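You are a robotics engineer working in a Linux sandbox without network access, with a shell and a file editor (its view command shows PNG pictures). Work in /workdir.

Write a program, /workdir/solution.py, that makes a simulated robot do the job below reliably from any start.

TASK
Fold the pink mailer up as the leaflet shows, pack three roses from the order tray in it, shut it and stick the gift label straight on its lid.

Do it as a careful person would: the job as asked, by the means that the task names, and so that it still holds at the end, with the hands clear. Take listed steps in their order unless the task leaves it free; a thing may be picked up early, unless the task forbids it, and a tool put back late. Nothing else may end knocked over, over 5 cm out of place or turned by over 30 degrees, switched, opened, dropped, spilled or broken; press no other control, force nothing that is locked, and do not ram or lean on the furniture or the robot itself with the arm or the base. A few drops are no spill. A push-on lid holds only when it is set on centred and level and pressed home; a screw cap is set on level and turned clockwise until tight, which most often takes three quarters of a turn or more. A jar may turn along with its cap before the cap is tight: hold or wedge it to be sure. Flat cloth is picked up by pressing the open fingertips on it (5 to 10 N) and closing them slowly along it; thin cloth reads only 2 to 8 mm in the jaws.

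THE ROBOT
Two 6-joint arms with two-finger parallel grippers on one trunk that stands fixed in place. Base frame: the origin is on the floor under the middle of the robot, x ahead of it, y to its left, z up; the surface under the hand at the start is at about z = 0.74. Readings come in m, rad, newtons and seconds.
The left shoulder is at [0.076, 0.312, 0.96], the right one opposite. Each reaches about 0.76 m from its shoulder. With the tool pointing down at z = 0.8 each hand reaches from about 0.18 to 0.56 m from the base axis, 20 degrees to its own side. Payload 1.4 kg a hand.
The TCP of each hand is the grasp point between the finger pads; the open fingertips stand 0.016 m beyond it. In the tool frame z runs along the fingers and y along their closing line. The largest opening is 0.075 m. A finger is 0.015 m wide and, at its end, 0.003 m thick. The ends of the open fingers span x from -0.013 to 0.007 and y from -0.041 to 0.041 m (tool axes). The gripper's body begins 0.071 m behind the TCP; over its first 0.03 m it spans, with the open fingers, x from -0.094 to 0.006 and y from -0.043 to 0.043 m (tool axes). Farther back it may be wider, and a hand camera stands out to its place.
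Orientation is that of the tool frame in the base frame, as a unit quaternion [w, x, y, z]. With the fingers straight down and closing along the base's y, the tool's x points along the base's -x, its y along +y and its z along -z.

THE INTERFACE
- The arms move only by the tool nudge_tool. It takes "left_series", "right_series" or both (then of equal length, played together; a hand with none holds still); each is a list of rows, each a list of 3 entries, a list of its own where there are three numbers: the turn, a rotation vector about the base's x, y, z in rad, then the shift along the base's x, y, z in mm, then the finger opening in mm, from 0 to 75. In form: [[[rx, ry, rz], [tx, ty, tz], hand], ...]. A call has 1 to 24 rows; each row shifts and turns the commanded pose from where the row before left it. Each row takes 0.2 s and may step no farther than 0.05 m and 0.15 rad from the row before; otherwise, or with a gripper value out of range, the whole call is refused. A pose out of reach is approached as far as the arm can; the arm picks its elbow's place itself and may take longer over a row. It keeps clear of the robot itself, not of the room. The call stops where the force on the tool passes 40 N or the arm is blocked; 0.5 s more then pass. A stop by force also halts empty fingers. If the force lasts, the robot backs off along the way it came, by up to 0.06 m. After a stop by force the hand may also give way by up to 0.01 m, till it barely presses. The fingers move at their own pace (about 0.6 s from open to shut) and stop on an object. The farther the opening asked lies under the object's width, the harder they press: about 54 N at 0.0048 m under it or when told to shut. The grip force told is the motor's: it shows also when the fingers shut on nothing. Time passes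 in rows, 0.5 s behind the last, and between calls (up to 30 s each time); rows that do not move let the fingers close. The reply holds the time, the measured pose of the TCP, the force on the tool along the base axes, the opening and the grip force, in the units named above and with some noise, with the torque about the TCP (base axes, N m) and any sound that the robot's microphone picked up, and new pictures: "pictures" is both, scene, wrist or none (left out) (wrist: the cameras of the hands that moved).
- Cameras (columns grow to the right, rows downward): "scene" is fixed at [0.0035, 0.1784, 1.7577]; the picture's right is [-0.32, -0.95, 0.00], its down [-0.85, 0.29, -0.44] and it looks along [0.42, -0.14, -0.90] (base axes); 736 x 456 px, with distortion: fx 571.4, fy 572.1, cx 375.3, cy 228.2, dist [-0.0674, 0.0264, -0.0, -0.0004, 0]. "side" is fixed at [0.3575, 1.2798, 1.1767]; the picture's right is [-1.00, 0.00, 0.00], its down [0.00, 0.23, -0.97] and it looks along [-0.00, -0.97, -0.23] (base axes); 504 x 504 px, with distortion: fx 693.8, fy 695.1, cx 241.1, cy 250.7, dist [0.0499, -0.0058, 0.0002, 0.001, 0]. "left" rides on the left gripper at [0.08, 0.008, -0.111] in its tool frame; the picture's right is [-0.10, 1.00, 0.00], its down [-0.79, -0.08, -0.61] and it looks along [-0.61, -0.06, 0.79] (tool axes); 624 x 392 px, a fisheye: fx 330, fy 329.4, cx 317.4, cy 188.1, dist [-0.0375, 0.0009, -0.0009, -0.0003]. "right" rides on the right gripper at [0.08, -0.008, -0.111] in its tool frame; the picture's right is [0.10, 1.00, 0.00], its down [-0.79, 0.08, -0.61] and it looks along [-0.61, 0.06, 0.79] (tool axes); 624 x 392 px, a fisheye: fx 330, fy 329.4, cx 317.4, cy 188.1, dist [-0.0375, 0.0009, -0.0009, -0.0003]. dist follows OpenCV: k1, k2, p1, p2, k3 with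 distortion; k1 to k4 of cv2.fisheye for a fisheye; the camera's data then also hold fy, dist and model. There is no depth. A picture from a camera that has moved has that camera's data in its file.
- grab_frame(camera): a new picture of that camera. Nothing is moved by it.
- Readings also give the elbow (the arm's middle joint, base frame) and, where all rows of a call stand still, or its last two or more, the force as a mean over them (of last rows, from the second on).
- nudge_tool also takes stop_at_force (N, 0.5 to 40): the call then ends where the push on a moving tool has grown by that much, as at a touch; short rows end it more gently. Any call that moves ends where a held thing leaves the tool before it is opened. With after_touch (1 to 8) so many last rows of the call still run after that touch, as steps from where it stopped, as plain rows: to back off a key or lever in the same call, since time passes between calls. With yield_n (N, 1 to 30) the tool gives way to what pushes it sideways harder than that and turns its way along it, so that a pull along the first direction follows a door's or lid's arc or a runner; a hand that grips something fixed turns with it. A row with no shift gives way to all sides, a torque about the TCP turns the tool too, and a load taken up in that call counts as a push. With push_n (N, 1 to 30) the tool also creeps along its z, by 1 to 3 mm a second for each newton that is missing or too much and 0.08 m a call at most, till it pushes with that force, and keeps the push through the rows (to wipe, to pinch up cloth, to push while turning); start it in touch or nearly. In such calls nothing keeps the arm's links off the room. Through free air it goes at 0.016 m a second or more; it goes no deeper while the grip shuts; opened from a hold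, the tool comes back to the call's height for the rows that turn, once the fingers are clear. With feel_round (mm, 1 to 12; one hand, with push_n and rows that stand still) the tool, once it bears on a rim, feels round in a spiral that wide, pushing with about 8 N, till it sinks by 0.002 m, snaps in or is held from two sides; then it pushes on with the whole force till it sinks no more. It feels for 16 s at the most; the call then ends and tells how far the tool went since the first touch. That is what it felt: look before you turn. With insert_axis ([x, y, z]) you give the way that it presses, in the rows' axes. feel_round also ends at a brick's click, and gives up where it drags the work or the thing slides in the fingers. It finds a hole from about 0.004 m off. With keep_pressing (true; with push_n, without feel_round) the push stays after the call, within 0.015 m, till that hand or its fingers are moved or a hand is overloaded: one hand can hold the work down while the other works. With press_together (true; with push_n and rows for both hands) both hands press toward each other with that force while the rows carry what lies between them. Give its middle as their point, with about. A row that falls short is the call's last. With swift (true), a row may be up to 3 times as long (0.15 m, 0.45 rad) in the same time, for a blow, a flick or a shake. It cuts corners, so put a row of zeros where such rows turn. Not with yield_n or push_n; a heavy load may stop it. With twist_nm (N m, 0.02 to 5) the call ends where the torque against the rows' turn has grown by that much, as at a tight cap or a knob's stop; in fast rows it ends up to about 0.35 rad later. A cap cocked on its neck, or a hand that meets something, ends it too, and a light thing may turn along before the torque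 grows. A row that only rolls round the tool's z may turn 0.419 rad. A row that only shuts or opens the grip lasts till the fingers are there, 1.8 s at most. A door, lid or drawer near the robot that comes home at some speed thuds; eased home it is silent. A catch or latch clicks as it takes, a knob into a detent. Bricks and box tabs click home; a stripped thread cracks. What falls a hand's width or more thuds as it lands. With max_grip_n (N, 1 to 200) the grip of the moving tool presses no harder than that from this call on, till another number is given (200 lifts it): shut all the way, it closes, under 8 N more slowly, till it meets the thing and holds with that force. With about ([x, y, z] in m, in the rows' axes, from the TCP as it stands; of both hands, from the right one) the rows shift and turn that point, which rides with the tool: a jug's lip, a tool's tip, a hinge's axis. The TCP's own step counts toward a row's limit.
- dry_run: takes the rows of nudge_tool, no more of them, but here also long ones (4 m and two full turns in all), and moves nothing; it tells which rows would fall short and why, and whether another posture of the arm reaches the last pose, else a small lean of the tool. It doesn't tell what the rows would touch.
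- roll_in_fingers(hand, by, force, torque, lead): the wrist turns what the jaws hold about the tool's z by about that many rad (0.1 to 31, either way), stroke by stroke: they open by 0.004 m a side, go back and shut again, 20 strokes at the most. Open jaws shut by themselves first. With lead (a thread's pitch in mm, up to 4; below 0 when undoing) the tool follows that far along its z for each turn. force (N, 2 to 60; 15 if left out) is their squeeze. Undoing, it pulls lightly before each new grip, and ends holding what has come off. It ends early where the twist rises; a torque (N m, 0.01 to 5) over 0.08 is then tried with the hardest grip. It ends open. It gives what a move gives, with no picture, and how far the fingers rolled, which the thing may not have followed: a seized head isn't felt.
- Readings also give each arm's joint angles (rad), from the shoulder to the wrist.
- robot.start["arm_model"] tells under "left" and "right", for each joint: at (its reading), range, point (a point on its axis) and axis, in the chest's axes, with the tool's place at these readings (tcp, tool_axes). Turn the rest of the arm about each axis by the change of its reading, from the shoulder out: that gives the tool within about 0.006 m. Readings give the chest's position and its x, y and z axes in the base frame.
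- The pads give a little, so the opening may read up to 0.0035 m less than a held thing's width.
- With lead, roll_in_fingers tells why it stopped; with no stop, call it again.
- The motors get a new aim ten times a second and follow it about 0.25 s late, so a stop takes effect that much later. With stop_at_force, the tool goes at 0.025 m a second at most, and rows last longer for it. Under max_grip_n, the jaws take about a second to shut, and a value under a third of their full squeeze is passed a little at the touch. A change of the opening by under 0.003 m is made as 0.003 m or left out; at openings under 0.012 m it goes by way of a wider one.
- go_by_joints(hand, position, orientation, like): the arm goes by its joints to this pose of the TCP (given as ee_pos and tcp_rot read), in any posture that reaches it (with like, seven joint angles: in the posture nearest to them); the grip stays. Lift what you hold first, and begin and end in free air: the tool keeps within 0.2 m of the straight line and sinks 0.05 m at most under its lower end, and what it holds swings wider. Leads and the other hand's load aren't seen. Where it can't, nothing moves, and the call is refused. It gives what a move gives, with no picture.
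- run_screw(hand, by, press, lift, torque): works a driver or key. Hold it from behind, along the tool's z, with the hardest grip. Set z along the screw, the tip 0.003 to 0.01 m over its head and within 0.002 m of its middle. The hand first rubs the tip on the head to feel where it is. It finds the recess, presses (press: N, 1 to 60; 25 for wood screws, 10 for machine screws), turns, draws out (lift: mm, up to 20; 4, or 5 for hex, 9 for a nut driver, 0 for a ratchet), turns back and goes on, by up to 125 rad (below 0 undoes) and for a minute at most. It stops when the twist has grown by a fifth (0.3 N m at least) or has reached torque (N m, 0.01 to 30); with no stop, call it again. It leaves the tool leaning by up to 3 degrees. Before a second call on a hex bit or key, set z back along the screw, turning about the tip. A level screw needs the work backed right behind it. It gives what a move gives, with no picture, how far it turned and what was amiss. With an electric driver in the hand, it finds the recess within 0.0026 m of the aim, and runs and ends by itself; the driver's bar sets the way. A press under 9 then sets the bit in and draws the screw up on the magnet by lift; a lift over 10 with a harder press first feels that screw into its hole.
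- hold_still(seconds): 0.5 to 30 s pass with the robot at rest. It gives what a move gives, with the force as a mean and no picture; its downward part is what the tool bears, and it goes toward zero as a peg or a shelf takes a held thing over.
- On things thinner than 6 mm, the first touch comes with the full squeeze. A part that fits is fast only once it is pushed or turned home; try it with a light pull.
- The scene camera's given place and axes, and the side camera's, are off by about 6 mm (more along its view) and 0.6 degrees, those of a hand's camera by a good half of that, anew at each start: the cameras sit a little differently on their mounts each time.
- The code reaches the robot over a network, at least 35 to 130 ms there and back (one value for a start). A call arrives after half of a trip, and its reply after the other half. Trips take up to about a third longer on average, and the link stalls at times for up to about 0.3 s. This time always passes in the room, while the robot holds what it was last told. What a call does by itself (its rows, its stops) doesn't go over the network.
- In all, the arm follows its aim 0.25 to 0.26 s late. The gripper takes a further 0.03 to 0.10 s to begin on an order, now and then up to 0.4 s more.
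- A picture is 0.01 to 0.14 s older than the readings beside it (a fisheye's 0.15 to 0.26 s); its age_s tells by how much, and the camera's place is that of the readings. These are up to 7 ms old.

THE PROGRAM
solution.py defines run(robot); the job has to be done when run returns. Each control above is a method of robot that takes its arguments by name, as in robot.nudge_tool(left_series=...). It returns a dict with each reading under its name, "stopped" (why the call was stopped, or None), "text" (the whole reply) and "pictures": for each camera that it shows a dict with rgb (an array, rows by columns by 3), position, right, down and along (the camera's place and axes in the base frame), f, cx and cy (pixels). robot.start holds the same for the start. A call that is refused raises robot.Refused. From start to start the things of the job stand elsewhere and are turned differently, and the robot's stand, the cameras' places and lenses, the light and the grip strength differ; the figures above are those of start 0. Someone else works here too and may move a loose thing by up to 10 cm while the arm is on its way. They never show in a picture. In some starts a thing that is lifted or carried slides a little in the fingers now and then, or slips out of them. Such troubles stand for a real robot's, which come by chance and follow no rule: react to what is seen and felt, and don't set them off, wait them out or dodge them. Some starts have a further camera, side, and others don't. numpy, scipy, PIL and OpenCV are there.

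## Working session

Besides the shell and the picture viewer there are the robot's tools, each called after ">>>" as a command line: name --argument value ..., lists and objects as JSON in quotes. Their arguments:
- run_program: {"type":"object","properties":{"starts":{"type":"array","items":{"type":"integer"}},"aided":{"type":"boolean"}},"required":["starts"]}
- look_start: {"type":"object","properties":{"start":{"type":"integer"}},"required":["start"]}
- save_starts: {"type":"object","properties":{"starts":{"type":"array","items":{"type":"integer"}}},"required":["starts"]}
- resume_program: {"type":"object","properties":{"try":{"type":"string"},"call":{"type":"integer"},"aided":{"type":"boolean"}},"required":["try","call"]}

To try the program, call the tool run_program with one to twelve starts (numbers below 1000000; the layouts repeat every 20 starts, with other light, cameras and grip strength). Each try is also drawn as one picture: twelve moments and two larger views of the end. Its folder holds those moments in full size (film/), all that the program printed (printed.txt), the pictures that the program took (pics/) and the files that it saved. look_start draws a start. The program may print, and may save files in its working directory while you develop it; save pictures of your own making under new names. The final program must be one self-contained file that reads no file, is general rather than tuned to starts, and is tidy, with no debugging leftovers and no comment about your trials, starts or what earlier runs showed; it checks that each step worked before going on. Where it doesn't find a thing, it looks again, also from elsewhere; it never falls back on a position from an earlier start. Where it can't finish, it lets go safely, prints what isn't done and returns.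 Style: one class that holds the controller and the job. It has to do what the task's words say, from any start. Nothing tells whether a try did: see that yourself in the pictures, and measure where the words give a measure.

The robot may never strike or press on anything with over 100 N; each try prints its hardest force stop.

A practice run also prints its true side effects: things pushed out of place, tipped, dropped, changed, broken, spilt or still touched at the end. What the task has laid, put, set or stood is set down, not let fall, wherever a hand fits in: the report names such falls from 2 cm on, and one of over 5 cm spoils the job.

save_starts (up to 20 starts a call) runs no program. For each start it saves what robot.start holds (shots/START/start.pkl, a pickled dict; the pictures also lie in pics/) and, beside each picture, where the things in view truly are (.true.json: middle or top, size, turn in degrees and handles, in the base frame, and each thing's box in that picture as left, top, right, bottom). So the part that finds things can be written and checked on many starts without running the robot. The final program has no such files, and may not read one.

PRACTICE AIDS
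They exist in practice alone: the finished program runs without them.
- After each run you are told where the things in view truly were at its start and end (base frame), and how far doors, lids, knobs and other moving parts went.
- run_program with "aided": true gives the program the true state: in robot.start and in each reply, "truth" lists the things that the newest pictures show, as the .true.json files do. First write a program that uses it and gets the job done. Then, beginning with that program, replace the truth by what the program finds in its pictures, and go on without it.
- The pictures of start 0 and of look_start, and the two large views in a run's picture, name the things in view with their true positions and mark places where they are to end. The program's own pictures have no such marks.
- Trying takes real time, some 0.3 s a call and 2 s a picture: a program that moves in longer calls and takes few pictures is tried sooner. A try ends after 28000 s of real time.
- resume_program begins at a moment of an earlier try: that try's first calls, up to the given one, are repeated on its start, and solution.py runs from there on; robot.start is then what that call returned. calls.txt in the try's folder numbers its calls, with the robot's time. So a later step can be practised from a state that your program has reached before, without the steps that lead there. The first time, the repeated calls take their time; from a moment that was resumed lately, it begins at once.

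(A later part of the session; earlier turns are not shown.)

```bash
cd /workdir && ls && wc -l src/*.py && cat src/a_head.py src/b_room.py
```

```text
dev
dry.py
ed.py
exp
lg
mk.py
mo
off.py
old
opt.py
pics
py
runs
shots
sm
solution.py
src
start0
tmp
   450 src/a_head.py
   142 src/b_room.py
   322 src/c_see.py
   124 src/d_fit.py
   318 src/f_fold.py
   423 src/g_job.py
   141 src/z_dev.py
  1920 total
"""Folds the pink mailer, packs three roses in it, shuts it and sticks the gift label on its lid.

Poses of the robot are in metres in the base frame. Places on the mailer are in millimetres in its own frame:
u toward the lid, v to the left, z up from the table. Angles of creases and of the hands are in degrees.
A hand's side is +1 (left) or -1 (right); its moves are written for the left hand and mirrored for the right.
"""
import re
from collections import namedtuple
from itertools import islice, product

import cv2
import numpy as np
from scipy.optimize import least_squares
from scipy.spatial.distance import cdist
from scipy.spatial.transform import Rotation

LEFT, RIGHT = 1, -1
FRONT, BACK = -1, 1
NAME = {LEFT: 'left', RIGHT: 'right'}
TABLE = 0.74

# The arm: joint ranges, motor stiffness, give behind the encoders, and the tool and camera on the wrist.
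DOWN = np.diag([-1., 1., -1.])
TOOL, CAMERA, SIGHT = np.array([[0.044, 0., 0.1663], [0.08, 0.008, -0.1107], [-0.3, 0., 0.95]])
JOINT_LOW = np.array([-2.5, -1.535, 0.45, -1.535, -1.535, -2.059])
JOINT_HIGH = np.array([2.5, 2.059, 3.054, 1.535, 1.535, 2.059])
STIFFNESS = np.array([80., 80., 80., 10., 10., 10.])
GIVE = np.array([.0005, .0006, .0006, .004, .005, .004])
USUAL_JOINTS, USUAL_LOAD = np.array([0, .7, 1.3, 1.1, 0, 0]), np.array([0, 8, 4.7, .4, 0, 0])
# How far each joint trails its command (usual value, spread): always, by friction, both with the load, by posture.
LAG = np.c_[np.zeros(6), [.006, .02, .015, .013, .01, .01], np.zeros(6), .09 / STIFFNESS, np.zeros(6)]
LAG_SPREAD = np.c_[[.008] * 6, [.005] * 6, .15 / STIFFNESS, .05 / STIFFNESS, [.004, .01, .01, .02, .01, .004]]
# Errors of the readings (usual value, spread): joint offsets, camera mount, sag, backlash, gains, stand.
ERROR = np.r_[np.zeros(18), -3.8e-3, -1.8e-3, -.7e-3, -1.2e-3, -1e-3, -1.4e-3, np.zeros(5), -.005, np.zeros(5)]
ERROR_SPREAD = np.r_[.01, .02, .02, .04, .025, .025, [.003] * 3, [.005] * 3, 1e-5, .002, .002, .01, .02, 1e-5,
                     [.001] * 6, [.004] * 6, [.007] * 3, .02, .02]
# The hand as balls (x, y, height over the fingertips, radius; mm): one finger, with its pad at y = 0, and the rest.
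FINGER = np.vstack([np.linspace((3, 1.5, 2, 2), (-7, 13, 66, 13), 8), np.linspace((-3, 1.5, 2, 2), (-38, 8, 42, 8), 7),
                    [(-55, 10, 55, 10), (-76, 13, 70, 13)]])
HAND = np.array([*product((-81, -56, -32, -7), (-30, 0, 30), (88,), (13,)), *product((-44,), (0,), (125, 155, 190), (32,)),
                 (81, 0, 134, 22), (50, 0, 135, 12), (20, 0, 135, 12)])
# Room that a thing takes up: its middle, its axes and its half sizes.
Block = namedtuple('Block', 'middle axes half')
TRUNK = Block(np.array([-0.1, 0., 0.4]), np.eye(3), np.array([0.265, 0.45, 0.455]))

# The mailer's panels: the panel it hangs on, the way it points when flat, and its crease's distance that way.
CREASES = {('wall', FRONT): ('base', (-1, 0), 54.), ('wall', BACK): ('base', (1, 0), 54.),
           'lid': (('wall', BACK), (1, 0), 111.3), 'tuck': ('lid', (1, 0), 215.5)}
for _side in (LEFT, RIGHT):
    CREASES.update({('ear', FRONT, _side): (('wall', FRONT), (0, _side), 85.),
                    ('ear', BACK, _side): (('wall', BACK), (0, _side), 85.),
                    ('outer', _side): ('base', (0, _side), 88.3),
                    ('top', _side): (('outer', _side), (0, _side), 145.3),
                    ('inner', _side): (('top', _side), (0, _side), 152.1),
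                    ('wing', _side): ('lid', (0, _side), 76.4)})
# Their outlines on the flat blank: the left halves of the middle panels, and the panels on the left.
HALVES = {'base': [(-54, 88.3), (54, 88.3)], ('wall', BACK): [(54, 85), (111.3, 85)],
          ('wall', FRONT): [(-101, 4), (-110.7, 11), (-110.7, 85), (-54, 85)], 'lid': [(111.3, 76.4), (215.5, 76.4)],
          'tuck': [(215.5, 73), (247, 72), (256, 69), (263, 62), (266.5, 52)]}
OUTLINE = {panel: np.array(half + [(u, -v) for u, v in half[::-1]]) for panel, half in HALVES.items()}
for _side in (LEFT, RIGHT):
    _ear = [(56.5, 85), (60, 134.5), (92, 134.5), (107, 110), (109, 85)]
    for _panel, _corners in {('ear', BACK): _ear, ('ear', FRONT): [(-u, v) for u, v in _ear[::-1]],
                             ('outer',): [(-55, 88.3), (-55, 145.3), (55, 145.3), (55, 88.3)],
                             ('top',): [(-51, 145.3), (-51, 152.1), (51, 152.1), (51, 145.3)],
                             ('inner',): [(-51, 152.1), (-48.5, 207), (48.5, 207), (51, 152.1)],
                             ('wing',): [(113, 76.4), (121, 96), (136, 111), (158, 125), (192, 125), (207, 76.4)]}.items():
        OUTLINE[(*_panel, _side)] = np.array(_corners[::_side]) * [1., _side]
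# Points round every panel, each with one just within it and one just ahead; their panels; whether the card is cut there.
_points, PANEL_MAP = [], np.full((600, 600), 255, np.uint8)
for _number, _corners in enumerate(OUTLINE.values()):
    cv2.fillPoly(PANEL_MAP, [np.int32(_corners + 300)], _number)
    for _ends in np.stack([_corners, np.roll(_corners, -1, 0)], 1):
        _length = np.linalg.norm(_ends[1] - _ends[0])
        _u, _v = (_ends[1] - _ends[0]) / _length
        _cut = not any(np.allclose(_ends @ way, distance) for _, way, distance in CREASES.values())
        for _point in np.linspace(*_ends, 2 * round(_length / 5) + 1)[1::2] + (0 if _cut else (-_v, _u)):
            _points.append((np.r_[_point, 0] + [(0, 0, 0), (2 * _v, -2 * _u, 0), (_u, _v, 0)], _number, _cut))
EDGE, EDGE_PANEL, EDGE_CUT = (np.stack(column, np.ndim(column[0]) // 2) for column in zip(*_points))
# How far (mm, degrees) the mailer may have changed unasked between two looks, and a camera (m, rad) may be off.
DRIFT, CAMERA_PLAY = {'u': 10, 'v': 10, 'turn': 5, 'tilt': 0.01, 'lift': 0.01}, np.repeat([0.001, 0.004], 3)

# The left half of the flat blank's rim, and the sides of the slots in it, each with the card on its right.
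RIM = [[(-110.7, 11), (-110.7, 85), (-109, 85), (-107, 110), (-92, 134.5), (-60, 134.5), (-55, 134.5), (-55, 145.3),
        (-51, 145.3), (-51, 152), (-48.5, 207), (48.5, 207), (51, 152), (51, 145.3), (55, 145.3), (55, 134.5),
        (60, 134.5), (92, 134.5), (107, 110), (109, 85), (114, 82), (121, 96), (136, 111), (158, 125), (192, 125),
        (207, 78), (215.5, 77.5), (215.5, 73), (247, 72), (256, 69), (263, 62), (266.5, 52), (266.5, 0)],
       [(17, 79.2), (39, 79.2)], [(39, 83.8), (17, 83.8)], [(-39, 79.2), (-17, 79.2)], [(-17, 83.8), (-39, 83.8)]]
LABEL_HEIGHT, LABEL_PLACE = 0.075, (2, -18, 58)
# Where a hand holds the blank down: the point, the hand's turn and the force.
ON_BASE, ON_FLAP = ((25, 15, 3), (0, -20, 30), 20), ((-20, 132, 3), (0, 0, 35), 25)
ON_RIDGE, ON_LEAF = ((0, 85.5, 61), (75, -15, 30), 20), ((0, 80, 61), (75, -15, 30), 20)
SHUT = {'lid': 90, 'tuck': 89}
# Where the roses are to stand (u, v), with the spin and the lean of the hand that sets them there.
SLOTS = [(24, 0, 0, 46), (-6, -43, -100, 23), (-4, 43, -92, 27)]
SPARE_SLOTS = [(24, -30, -5, 48), (24, 30, 5, 48), (-14, 0, 0, 25)]
# The stages (u, z) in which the label's near end is peeled off the feeder, laid on the lid, and left there.
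PEEL = [(-24, 9), (-22, 17), (-18, 28), (-13, 45), (-13, 80)]
LAY = [(-20, 62), (-19, 42), (-19, 35), (-23, 22), (-26, 11)]
LEAVE = [*[(-26, 13)] * 4, (-38, 16), (-70, 18)]
# Where (u, v from its middle) the label is pressed on; at the second place it is held while the other hand leaves.
DABS = [(26, 0), (13, 0), (0, 0), (-14, 0), (-28, 0), (-28, 15), (-28, -15), (28, -15), (28, 15)]

# A picture with its camera's data, where that camera is, the pixels that the robot hides, and how unsure that place is.
View = namedtuple('View', 'picture position axes hidden play', defaults=[None, 1])
# Points on the panels' edges in a picture, the way out of the panel, the length in sight at each; the silhouette.
Edges = namedtuple('Edges', 'pixels outward length shape')
# A point of a hand's path: where the fingertip is, the tool's axes, the opening, the force that it exerts,
# which fingertip is meant (+1 or -1 along the tool's y, 0 for their middle), and the mm per row on the way there.
Way = namedtuple('Way', 'point axes gap force finger speed')


class Packer:
    """The controller and the job."""

    class Failed(Exception):
        """A step could not be done."""

    def __init__(self, robot):
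        self.robot = robot
        self.reply = robot.start
        self.error = {side: ERROR.copy() for side in NAME}
        self.random = np.random.default_rng(0)
        self.lag, self.rests = {side: LAG.copy() for side in NAME}, {side: [] for side in NAME}
        self.command, self.aim, self.heading, self.way, self.opening = {}, {}, {}, {}, {}
        self.offset, self.load = {side: np.zeros(3) for side in NAME}, dict.fromkeys(NAME, 0)
        for side in NAME:
            self.opening[side] = self.gap(side)
            self.resync(side)
        self.origin, self.yaw = np.array([0., 0., TABLE]), 0.
        self.fold, self.drift = dict.fromkeys([*CREASES, 'tilt', 'lift'], 0.), dict(DRIFT)
        self.things = {'trunk': TRUNK}
        self.scene_camera = self.label = self.front_limit = None
        self.roses, self.packed, self.taken_from, self.clicks = [], [], {}, 0

    # ------------------------------------------------------------------ kinematics

    @staticmethod
    def rot(axis, angle):
        """Rotations by these angles (rad) about the axis of that index."""
        turn, a, b = np.zeros((*np.shape(angle), 3, 3)), (axis + 1) % 3, (axis + 2) % 3
        turn[..., axis, axis] = 1
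        turn[..., a, a] = turn[..., b, b] = np.cos(angle)
        turn[..., a, b], turn[..., b, a] = -np.sin(angle), np.sin(angle)
        return turn

    @staticmethod
    def unit(degrees):
        return np.cos(np.radians(degrees)), np.sin(np.radians(degrees))

    @staticmethod
    def matrix(vector):
        return cv2.Rodrigues(np.array(vector, float))[0]

    @staticmethod
    def vector(matrix):
        return Rotation.from_matrix(matrix).as_rotvec()

    @staticmethod
    def shoulder(side):
        return np.array([0.06, 0.3 * side, 0.96])

    def chain(self, side, q):
        """The TCP, the tool's axes, and each joint's axis and a point on it, for one or many postures."""
        turn, lift, bend, pitch, yaw, roll = np.moveaxis(q, -1, 0)
        turn = self.rot(2, turn)
        pitch = turn @ self.rot(1, lift + bend + pitch - np.pi)
        upper = self.shoulder(side) + turn @ [0.02, 0, 0]
        elbow = upper + turn @ self.rot(1, lift) @ [0, 0, 0.264]
        fore = elbow + turn @ self.rot(1, lift + bend - np.pi / 2) @ [0.245, 0, 0.06]
        wrist = fore - 0.074 * pitch[..., 2]
        axes = pitch @ self.rot(0, yaw) @ self.rot(2, roll) @ DOWN
        return (wrist + axes @ TOOL, axes, np.stack([turn[..., 2], *[turn[..., 1]] * 3, pitch[..., 0], -axes[..., 2]], -2),
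                np.stack([0 * upper + self.shoulder(side), upper, elbow, fore, wrist, wrist], -2))

    def solve(self, side, tcp, axes):
        """Joint angles for poses of the TCP (any leading dimensions); a stretched elbow where out of reach."""
        wrist = tcp - axes @ TOOL - self.shoulder(side)
        turn = np.arctan2(wrist[..., 1], wrist[..., 0])
        c, s = np.cos(turn)[..., None], np.sin(turn)[..., None]
        m = axes @ DOWN
        ahead, across = c * m[..., 0, :] + s * m[..., 1, :], c * m[..., 1, :] - s * m[..., 0, :]
        pitch = np.arctan2(ahead[..., 2], m[..., 2, 2])
        x = np.hypot(wrist[..., 0], wrist[..., 1]) - 0.02 + 0.074 * np.sin(pitch)
        z = wrist[..., 2] + 0.074 * np.cos(pitch)
        upper, fore = 0.264, np.hypot(0.245, 0.06)
        bend = np.arccos(np.clip((x * x + z * z - upper ** 2 - fore ** 2) / (2 * upper * fore), -1, 0.974))
        lift = np.arctan2(x, z) - np.arctan2(fore * np.sin(bend), upper + fore * np.cos(bend))
        elbow = bend + np.arctan2(0.06, 0.245)
        return np.stack([turn, lift, elbow, pitch + np.pi - lift - elbow, -np.arcsin(np.clip(across[..., 2], -1, 1)),
                         np.arctan2(across[..., 0], across[..., 1])], -1)

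    def jacobian(self, side, q):
        tcp, _, axis, point = self.chain(side, q)
        return np.hstack([np.cross(axis, tcp - point), axis]).T

    def weight(self, side, q):
        """Torque of the arm's weight about each joint."""
        _, axes, axis, p = self.chain(side, q)
        middle = np.array([p[0], (p[1] + p[2]) / 2, (p[2] + p[3]) / 2, 0.2 * p[3] + 0.8 * p[4], p[4],
                           p[4] + axes @ [0.01, 0, 0.08]])
        mass = np.array([0, 1.47, 0.98, 0.47, 0.4, 0.6])[:, None]
        lever = np.cumsum((mass * middle)[::-1], 0)[::-1] - np.cumsum(mass[::-1], 0)[::-1] * p
        return 9.81 * (axis[:, 1] * lever[:, 0] - axis[:, 0] * lever[:, 1])

    def lag_terms(self, side, q, heading):
        load = self.weight(side, q)
        return np.c_[np.ones(6), heading * np.ones(6), load - USUAL_LOAD, heading * (np.abs(load) - USUAL_LOAD),
                     q - USUAL_JOINTS]

    def trail(self, side, q, heading):
        """How far the joints stay behind their commands when they last went this way (+1 or -1)."""
        return (self.lag_terms(side, q, heading) * self.lag[side]).sum(1)

    def learn_lag(self, side):
        """Fits the joints' lag anew to where the arm has lately come to rest in free air."""
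        q = self.joints(side)
        self.rests[side].append((self.lag_terms(side, q, self.heading[side]), self.solve(side, *self.command[side]) - q))
        terms, lags = map(np.array, zip(*self.rests[side]))
        trust = 0.98 ** np.arange(len(lags))[::-1, None] * np.abs(terms[..., 1]) / 0.004
        for j in range(6):
            rows = np.vstack([terms[:, j] * trust[:, j, None], np.diag(1 / LAG_SPREAD[j])])
            self.lag[side][j] = np.linalg.lstsq(rows, np.r_[lags[:, j] * trust[:, j], LAG[j] / LAG_SPREAD[j]], None)[0]

    def true_tool(self, side, q, heading, error):
        """Where the tool truly is at these readings."""
        q = (q + error[:6] + error[12:18] * self.weight(side, q) + error[18:24] * heading
             + error[24:30] * (q - USUAL_JOINTS))
        tcp, axes = self.chain(side, q)[:2]
        tilt = self.rot(0, error[33]) @ self.rot(1, error[34])
        return tilt @ (tcp - self.shoulder(side)) + self.shoulder(side) + error[30:33], tilt @ axes

    def true_camera(self, side, q, heading, error):
        tcp, axes = self.true_tool(side, q, heading, error)
        mount = self.rot(2, np.pi / 2 + 0.0982 * side) @ self.rot(0, -0.6593)
        return tcp + axes @ (error[6:9] + CAMERA * [1, side, 1]), axes @ self.matrix(error[9:12]) @ mount

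    def joints_for(self, side, tcp, axes, heading):
        """The readings at which the tool truly has this pose."""
< truncated lines 268-373 >
...and max(way.speed for way in goal.values()) > 8:
                shares = np.r_[shares[:-1], count - 0.45, count - 0.15, count]
            steps += [{side: self.between(last[side], goal[side], share / count) for side in paths}
                      for share in shares]
            last = goal
        return steps

    def bend(self, side, q, way):
        """How far the joints give under the force of this Way."""
        torque = self.jacobian(side, q).T @ np.r_[way.force, np.cross(way.point - self.tcp(way), way.force)]
        return torque * (1 / STIFFNESS + GIVE)

    def within_reach(self, side, way):
        """This Way, with the hand leaned and spun as far as the joints' ranges and the trunk make it necessary."""
        for _ in range(60):
            q = self.joints_for(side, self.tcp(way), way.axes, 0)
            over = q - np.clip(q, JOINT_LOW + 0.03, JOINT_HIGH - 0.03)
            if over.any():
                lean = -0.02 * np.sign(1 if over[2] < 0 else over[3]) * np.array([-np.sin(q[0]), np.cos(q[0]), 0])
            elif self.off_blocks(self.balls(side, q + self.bend(side, q, way), way.gap), [TRUNK]) < 9:
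                lean = (0, 0.02, 0)
            else:
                break
            way = way._replace(axes=self.matrix(lean) @ way.axes @ self.rot(2, 0.02 * np.sign(over[5])))
        return way

    def drive(self, side, way, state, final):
        """The command that puts the soft arm on this Way: led by the joints' friction and by the force asked."""
        aim, heading, _, opening, _ = state
        way = self.within_reach(side, way)
        if abs(way.gap - opening) >= 3 and (way.gap >= 12 or way.gap == 0 or final):
            opening = way.gap
        q = self.joints_for(side, self.tcp(way) + self.offset[side], way.axes, heading)
        new_heading = np.clip(heading + (q - aim) / 0.002, -1, 1)
        q = q - self.error[side][18:24] * (new_heading - heading)
        lead = self.trail(side, q, new_heading) + self.bend(side, q, way)
        command = self.chain(side, np.clip(q + lead, JOINT_LOW + 0.01, JOINT_HIGH - 0.01))[:2]
        return q, new_heading, command, opening, way

    def rows_for(self, steps):
        """Yields the rows of nudge_tool for these steps, each with the steps done and the hands' state after it."""
        state = {side: (self.aim[side], self.heading[side], self.command[side], self.opening[side], self.way[side])
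                 for side in steps[0]}
        for number, step in enumerate(steps):
            new = {side: self.drive(side, way, state[side], way.gap == steps[-1][side].gap)
                   for side, way in step.items()}
            shift = {side: new[side][2][0] - state[side][2][0] for side in step}
            turn = {side: self.vector(new[side][2][1] @ state[side][2][1].T) for side in step}
            parts = int(np.ceil(max(max(np.linalg.norm(shift[side]) / 0.049, np.linalg.norm(turn[side]) / 0.148, 0.1)
                                    for side in step)))
            for share in np.arange(1, parts + 1) / parts:
                row, after = {}, {}
                for side in step:
                    tcp, axes = state[side][2]
                    command = (tcp + shift[side] * share, self.matrix(turn[side] * share) @ axes)
                    row[side] = [(turn[side] / parts).tolist(), (shift[side] * 1000 / parts).tolist(),
                                 float(np.clip(new[side][3], 0, 75))]
                    after[side] = (*new[side][:2], command, *new[side][3:])
                yield row, number + share, after
            state = new

    def fall_short(self, side, row, distance, angle):
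        """Takes back the part of a row that the robot has left undone to keep clear of itself."""
        turn, shift = np.array(row[0]), np.array(row[1]) / 1000
        share = np.hypot(distance, 0.05 * angle) / max(np.linalg.norm([shift, 0.05 * turn]), 1e-4)
        tcp, axes = self.command[side]
        self.command[side] = tcp - share * shift, self.matrix(-share * turn) @ axes

    def move(self, paths, hold=0, **options):
        """Plays the paths ({side: Ways}) together; card that slides out of the fingers, or a jolt, does not end them."""
        steps = self.sample(paths)
        steps, bumps = steps + steps[-1:] * hold, 0
        while steps:
            rows, done, states = zip(*islice(self.rows_for(steps), 24))
            resting = {side: self.way[side] for side in NAME if side not in paths}
            self.reply = self.robot.nudge_tool(
                **{NAME[side] + '_series': [row[side] for row in rows] for side in steps[0]}, **options)
            text, stop = self.reply['text'], self.reply['stopped']
            self.clicks += text.count('click')
            last = min([len(rows), *map(int, re.findall(r'row (\d+)', text))]) - 1
            for side, state in states[last].items():
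                self.aim[side], self.heading[side], self.command[side], self.opening[side], self.way[side] = state
                for miss in re.findall(NAME[side] + r' hand out of reach.*?short by (\S+) m and (\S+) rad', text):
                    self.fall_short(side, rows[last][side], *map(float, miss))
                    done = np.ceil(done)
            if stop:
                for side in NAME:
                    self.resync(side)
                bumps += 'left the tool' not in stop
                if bumps > 2:
                    raise self.Failed('an arm has met something')
                steps, done = [{**resting, **step} for step in steps], np.ceil(done) - 1
            steps = steps[int(done[last]):]

    def go(self, side, *ways, **options):
        self.move({side: list(ways)}, **options)

    def wait(self, seconds):
        self.reply = self.robot.hold_still(seconds=seconds)

    def settle(self, side):
        """Leads the hand by what it has come to rest off its Way, till its next journey."""
        miss = self.way[side].point - self.to_base(self.tip(side))
        if 0.0035 < np.linalg.norm(miss) < 0.015:
            self.offset[side] = self.offset[side] + 0.6 * miss
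            self.go(side, self.way[side], hold=1)

    # ------------------------------------------------------------------ the mailer's shape

    def frame(self, panel, fold):
        """Rotation and shift that take a panel from the flat blank to its place at these crease angles."""
        if panel == 'base':
            turn, pivot = self.rot(1, np.radians(fold['tilt'])), np.array([54, 0, 1.5])
            return turn, pivot - turn @ pivot + [0, 0, fold['lift']]
        parent, (u, v), distance = CREASES[panel]
        turn, pivot = self.rot(abs(u), np.radians(fold[panel]) * (v - u)), np.array([u * distance, v * distance, 1.5])
        outer_turn, outer_shift = self.frame(parent, fold)
        return outer_turn @ turn, outer_turn @ (pivot - turn @ pivot) + outer_shift

    def spot(self, panel, point, changed=None):
        """Where a point of the flat blank is, with some creases at other angles than now."""
        turn, shift = self.frame(panel, {**self.fold, **(changed or {})})
        return np.asarray(point, float) @ turn.T + shift

    def panel_block(self, panel):
        low, high = np.r_[OUTLINE[panel].min(0), 0], np.r_[OUTLINE[panel].max(0), 3]
        return Block(self.to_base(self.spot(panel, (low + high) / 2)),
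                     self.rot(2, self.yaw) @ self.frame(panel, self.fold)[0], (high - low) / 2000)

    # ------------------------------------------------------------------ room to move

    def reach(self, side, tcp, axes):
        """The joint angles for poses of the TCP, and by how many mm (or half degrees) they are within reach."""
        q = self.solve(side, tcp, axes)
        miss = np.linalg.norm(self.chain(side, q)[0] - tcp, axis=-1)
        read = q - self.error[side][:6]
        return q, 115 * np.minimum((read - JOINT_LOW) * [1, 1, 0.45, 1, 1, 1], JOINT_HIGH - read).min(-1) - 1000 * miss

    def balls(self, side, q, gap):
        """Middles and radii of balls that fill the hand, its load and the forearm, for one or many postures."""
        tcp, axes, axis, point = self.chain(side, q)
        finger = FINGER + [0, gap / 2, 0, 0]
        hand = np.vstack([finger, finger * [1, -1, 1, 1], HAND, (0, 0, 14, self.load[side])]) / 1000
        parts = [tcp[..., None, :] + (hand[:, :3] * [1, 1, -1] + [0, 0, 0.016]) @ np.swapaxes(axes, -1, -2),
                 (point + 0.065 * axis)[..., 4:5, :], np.linspace(point[..., 3, :], point[..., 2, :], 6, axis=-2)]
        return np.concatenate(parts, -2), np.r_[hand[:, 3], [0.038] * 7]

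    def balls_at(self, side, way):
        return self.balls(side, self.solve(side, self.tcp(way), way.axes), way.gap)

    @staticmethod
    def off_blocks(balls, blocks):
        """The least distance (mm) of the balls from these Blocks; negative inside."""
        least = np.inf
        for middle, axes, half in blocks:
            x, y, z = np.abs(axes.T @ (balls[0].reshape(-1, 3) - middle).T) - half[:, None]
            outside = np.sqrt(np.maximum(x, 0) ** 2 + np.maximum(y, 0) ** 2 + np.maximum(z, 0) ** 2)
            least = np.minimum(least, outside + np.minimum(np.maximum(np.maximum(x, y), z), 0))
        return 1000 * (least.reshape(balls[0].shape[:-1]) - balls[1]).min(-1)

    @staticmethod
    def apart(balls, others):
        least = (cdist(balls[0].reshape(-1, 3), others[0]) - others[1]).min(1)
        return 1000 * (least.reshape(balls[0].shape[:-1]) - balls[1]).min(-1)

    def clearance(self, side, q, gap):
        """How far (mm) the arm is, in these postures, from the table, the things, the mailer and the other arm."""
        balls = self.balls(side, q, gap)
        return np.min([self.off_blocks(balls, [*self.things.values(), *map(self.panel_block, OUTLINE)]),
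                       1000 * (balls[0][..., 2] - balls[1] - TABLE).min(-1),
                       self.apart(balls, self.balls_at(-side, self.way[-side])) - 10], 0)

    def search(self, cost, guess, spread, rounds=4, count=60):
        """The values near the guess with the least cost, by ever narrower random draws."""
        best = np.array(guess, float)
        for scale in 0.6 ** np.arange(rounds):
            draws = np.vstack([best, best + self.random.normal(size=(count, len(best))) * spread * scale])
            best = draws[np.argmin(cost(draws))]
        return best

    def route(self, side, start, goal, gap):
        """Joint angles at the corners of a path between two postures that keeps well clear of everything."""
        tcp, axes = self.chain(side, np.array([start, goal]))[:2]

        def corners(draws):
            share, shift = np.clip(draws[:, :2, None], 0, 1), draws[:, 2:].reshape(-1, 2, 3)
            place, turn = self.chain(side, start + share * (goal - start))[:2]
            middle = np.clip(self.solve(side, place + shift, turn), JOINT_LOW + 0.1, JOINT_HIGH - 0.1)
            return np.concatenate([0 * middle[:, :1] + start, middle, 0 * middle[:, :1] + goal], 1)

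        def cost(draws):
            q = corners(draws)
            room = self.clearance(side, np.linspace(q[:, :-1], q[:, 1:], 25)[1::2], gap)
            length = np.linalg.norm(np.diff(q, axis=1) * [400, 400, 300, 200, 200, 60], axis=2)
            return (length * (1 + np.exp(np.minimum((24 - room) / 4, 12 - room / 4))).mean(0)).sum(1)
        straight = np.r_[1 / 3, 2 / 3, np.zeros(6)]
        if self.clearance(side, np.linspace(start, goal, 30), gap).min() > 25:
            return corners(straight[None])[0]
        guesses = np.array([straight] + [np.r_[0, 1, ([0, side * out, up] - back * axes[..., 2]).ravel()]
                                         for back, up, out in product((0, .04, .09), (0, .04, .09, .16), (0, .06, .13))])
        best = self.search(cost, guesses[np.argmin(cost(guesses))], np.r_[.2, .2, [.03] * 6], count=30)
        return corners(best[None])[0]

    def travel(self, side, way, hold=2):
        """Takes a hand through free air to this Way."""
        way, self.offset[side] = self.within_reach(side, way), np.zeros(3)
        start, goal = (self.solve(side, self.tcp(end), end.axes) for end in (self.way[side], way))
        corners, ways = self.route(side, start, goal, max(way.gap, self.way[side].gap)), []
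        for a, b in zip(corners, corners[1:]):
            ways += [self.posture(side, q, way.gap) for q in np.linspace(a, b, int(np.abs(b - a).max() / 0.25) + 2)[1:]]
        ways[0] = ways[0]._replace(gap=self.way[side].gap)
        self.go(side, *ways[:-1], way._replace(speed=30), hold=hold)
        if np.abs(goal - start).max() > 0.15:
            self.learn_lag(side)

    def hardship(self, side, tcp, axes, gap=30, ignored=()):
        """How awkward these poses of the TCP are: near the end of the arm's reach, or near to things."""
        q, spare = self.reach(side, tcp, axes)
        room = self.off_blocks(self.balls(side, q, gap), [self.things[name] for name in self.things if name not in ignored])
        return np.maximum(18 - spare, 0) ** 2 + np.maximum(22 - room, 0) ** 2

    def awkward(self, side, ways, *ignored):
        poses = np.array([self.tcp(way) for way in ways]), np.array([way.axes for way in ways])
        return self.hardship(side, *poses, ways[0].gap, ignored).max()

    def best_place(self, paths):
        """The origin and yaw of the mailer at which these paths, as (side, Ways), are easiest; None if it may stay."""
        rim = np.vstack([self.to_base(self.spot(panel, np.c_[points, np.ones(len(points))])) for panel, outline in OUTLINE.items()
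                         for points in (outline, (outline + np.roll(outline, 1, 0)) / 2)]) - self.origin
        things = [block for name, block in self.things.items() if name != 'trunk']

        def cost(draws):
            shift, turn = draws * [1, 1, 0], self.rot(2, draws[:, 2:])
            total = 300 * np.linalg.norm(draws * [1, 1, 0.1], axis=1)
            total += (1000 * np.maximum(self.front_limit - self.origin[0] - shift[:, 0], 0)) ** 2
            for share, wanted in ((0.3, 5), (0.65, 5), (1, 25)):
                points = self.origin + share * shift[:, None] + (self.rot(2, share * draws[:, 2:]) @ rim[..., None])[..., 0]
                total += np.maximum(wanted - self.off_blocks((points, 0), things), 0) ** 2
            for side, path in paths:
                ways = path[::-max(1, len(path) // 7)]
                tcp = np.array([self.tcp(way) + [0, 0, 0.0015 * way.force[2]] for way in ways]) - self.origin
                total += self.hardship(side, self.origin + shift[:, None] + (turn @ tcp[..., None])[..., 0],
                                       turn @ [way.axes for way in ways]).max(1)
            return total
        best = self.search(cost, np.zeros(3), np.array([0.05, 0.06, 0.25]), rounds=6)
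        now, then = cost(np.array([np.zeros(3), best]))
        self.last_score = now, then
        return (self.origin + best * [1, 1, 0], self.yaw + best[2]) if now > 1.2 * then + 40 else None
```

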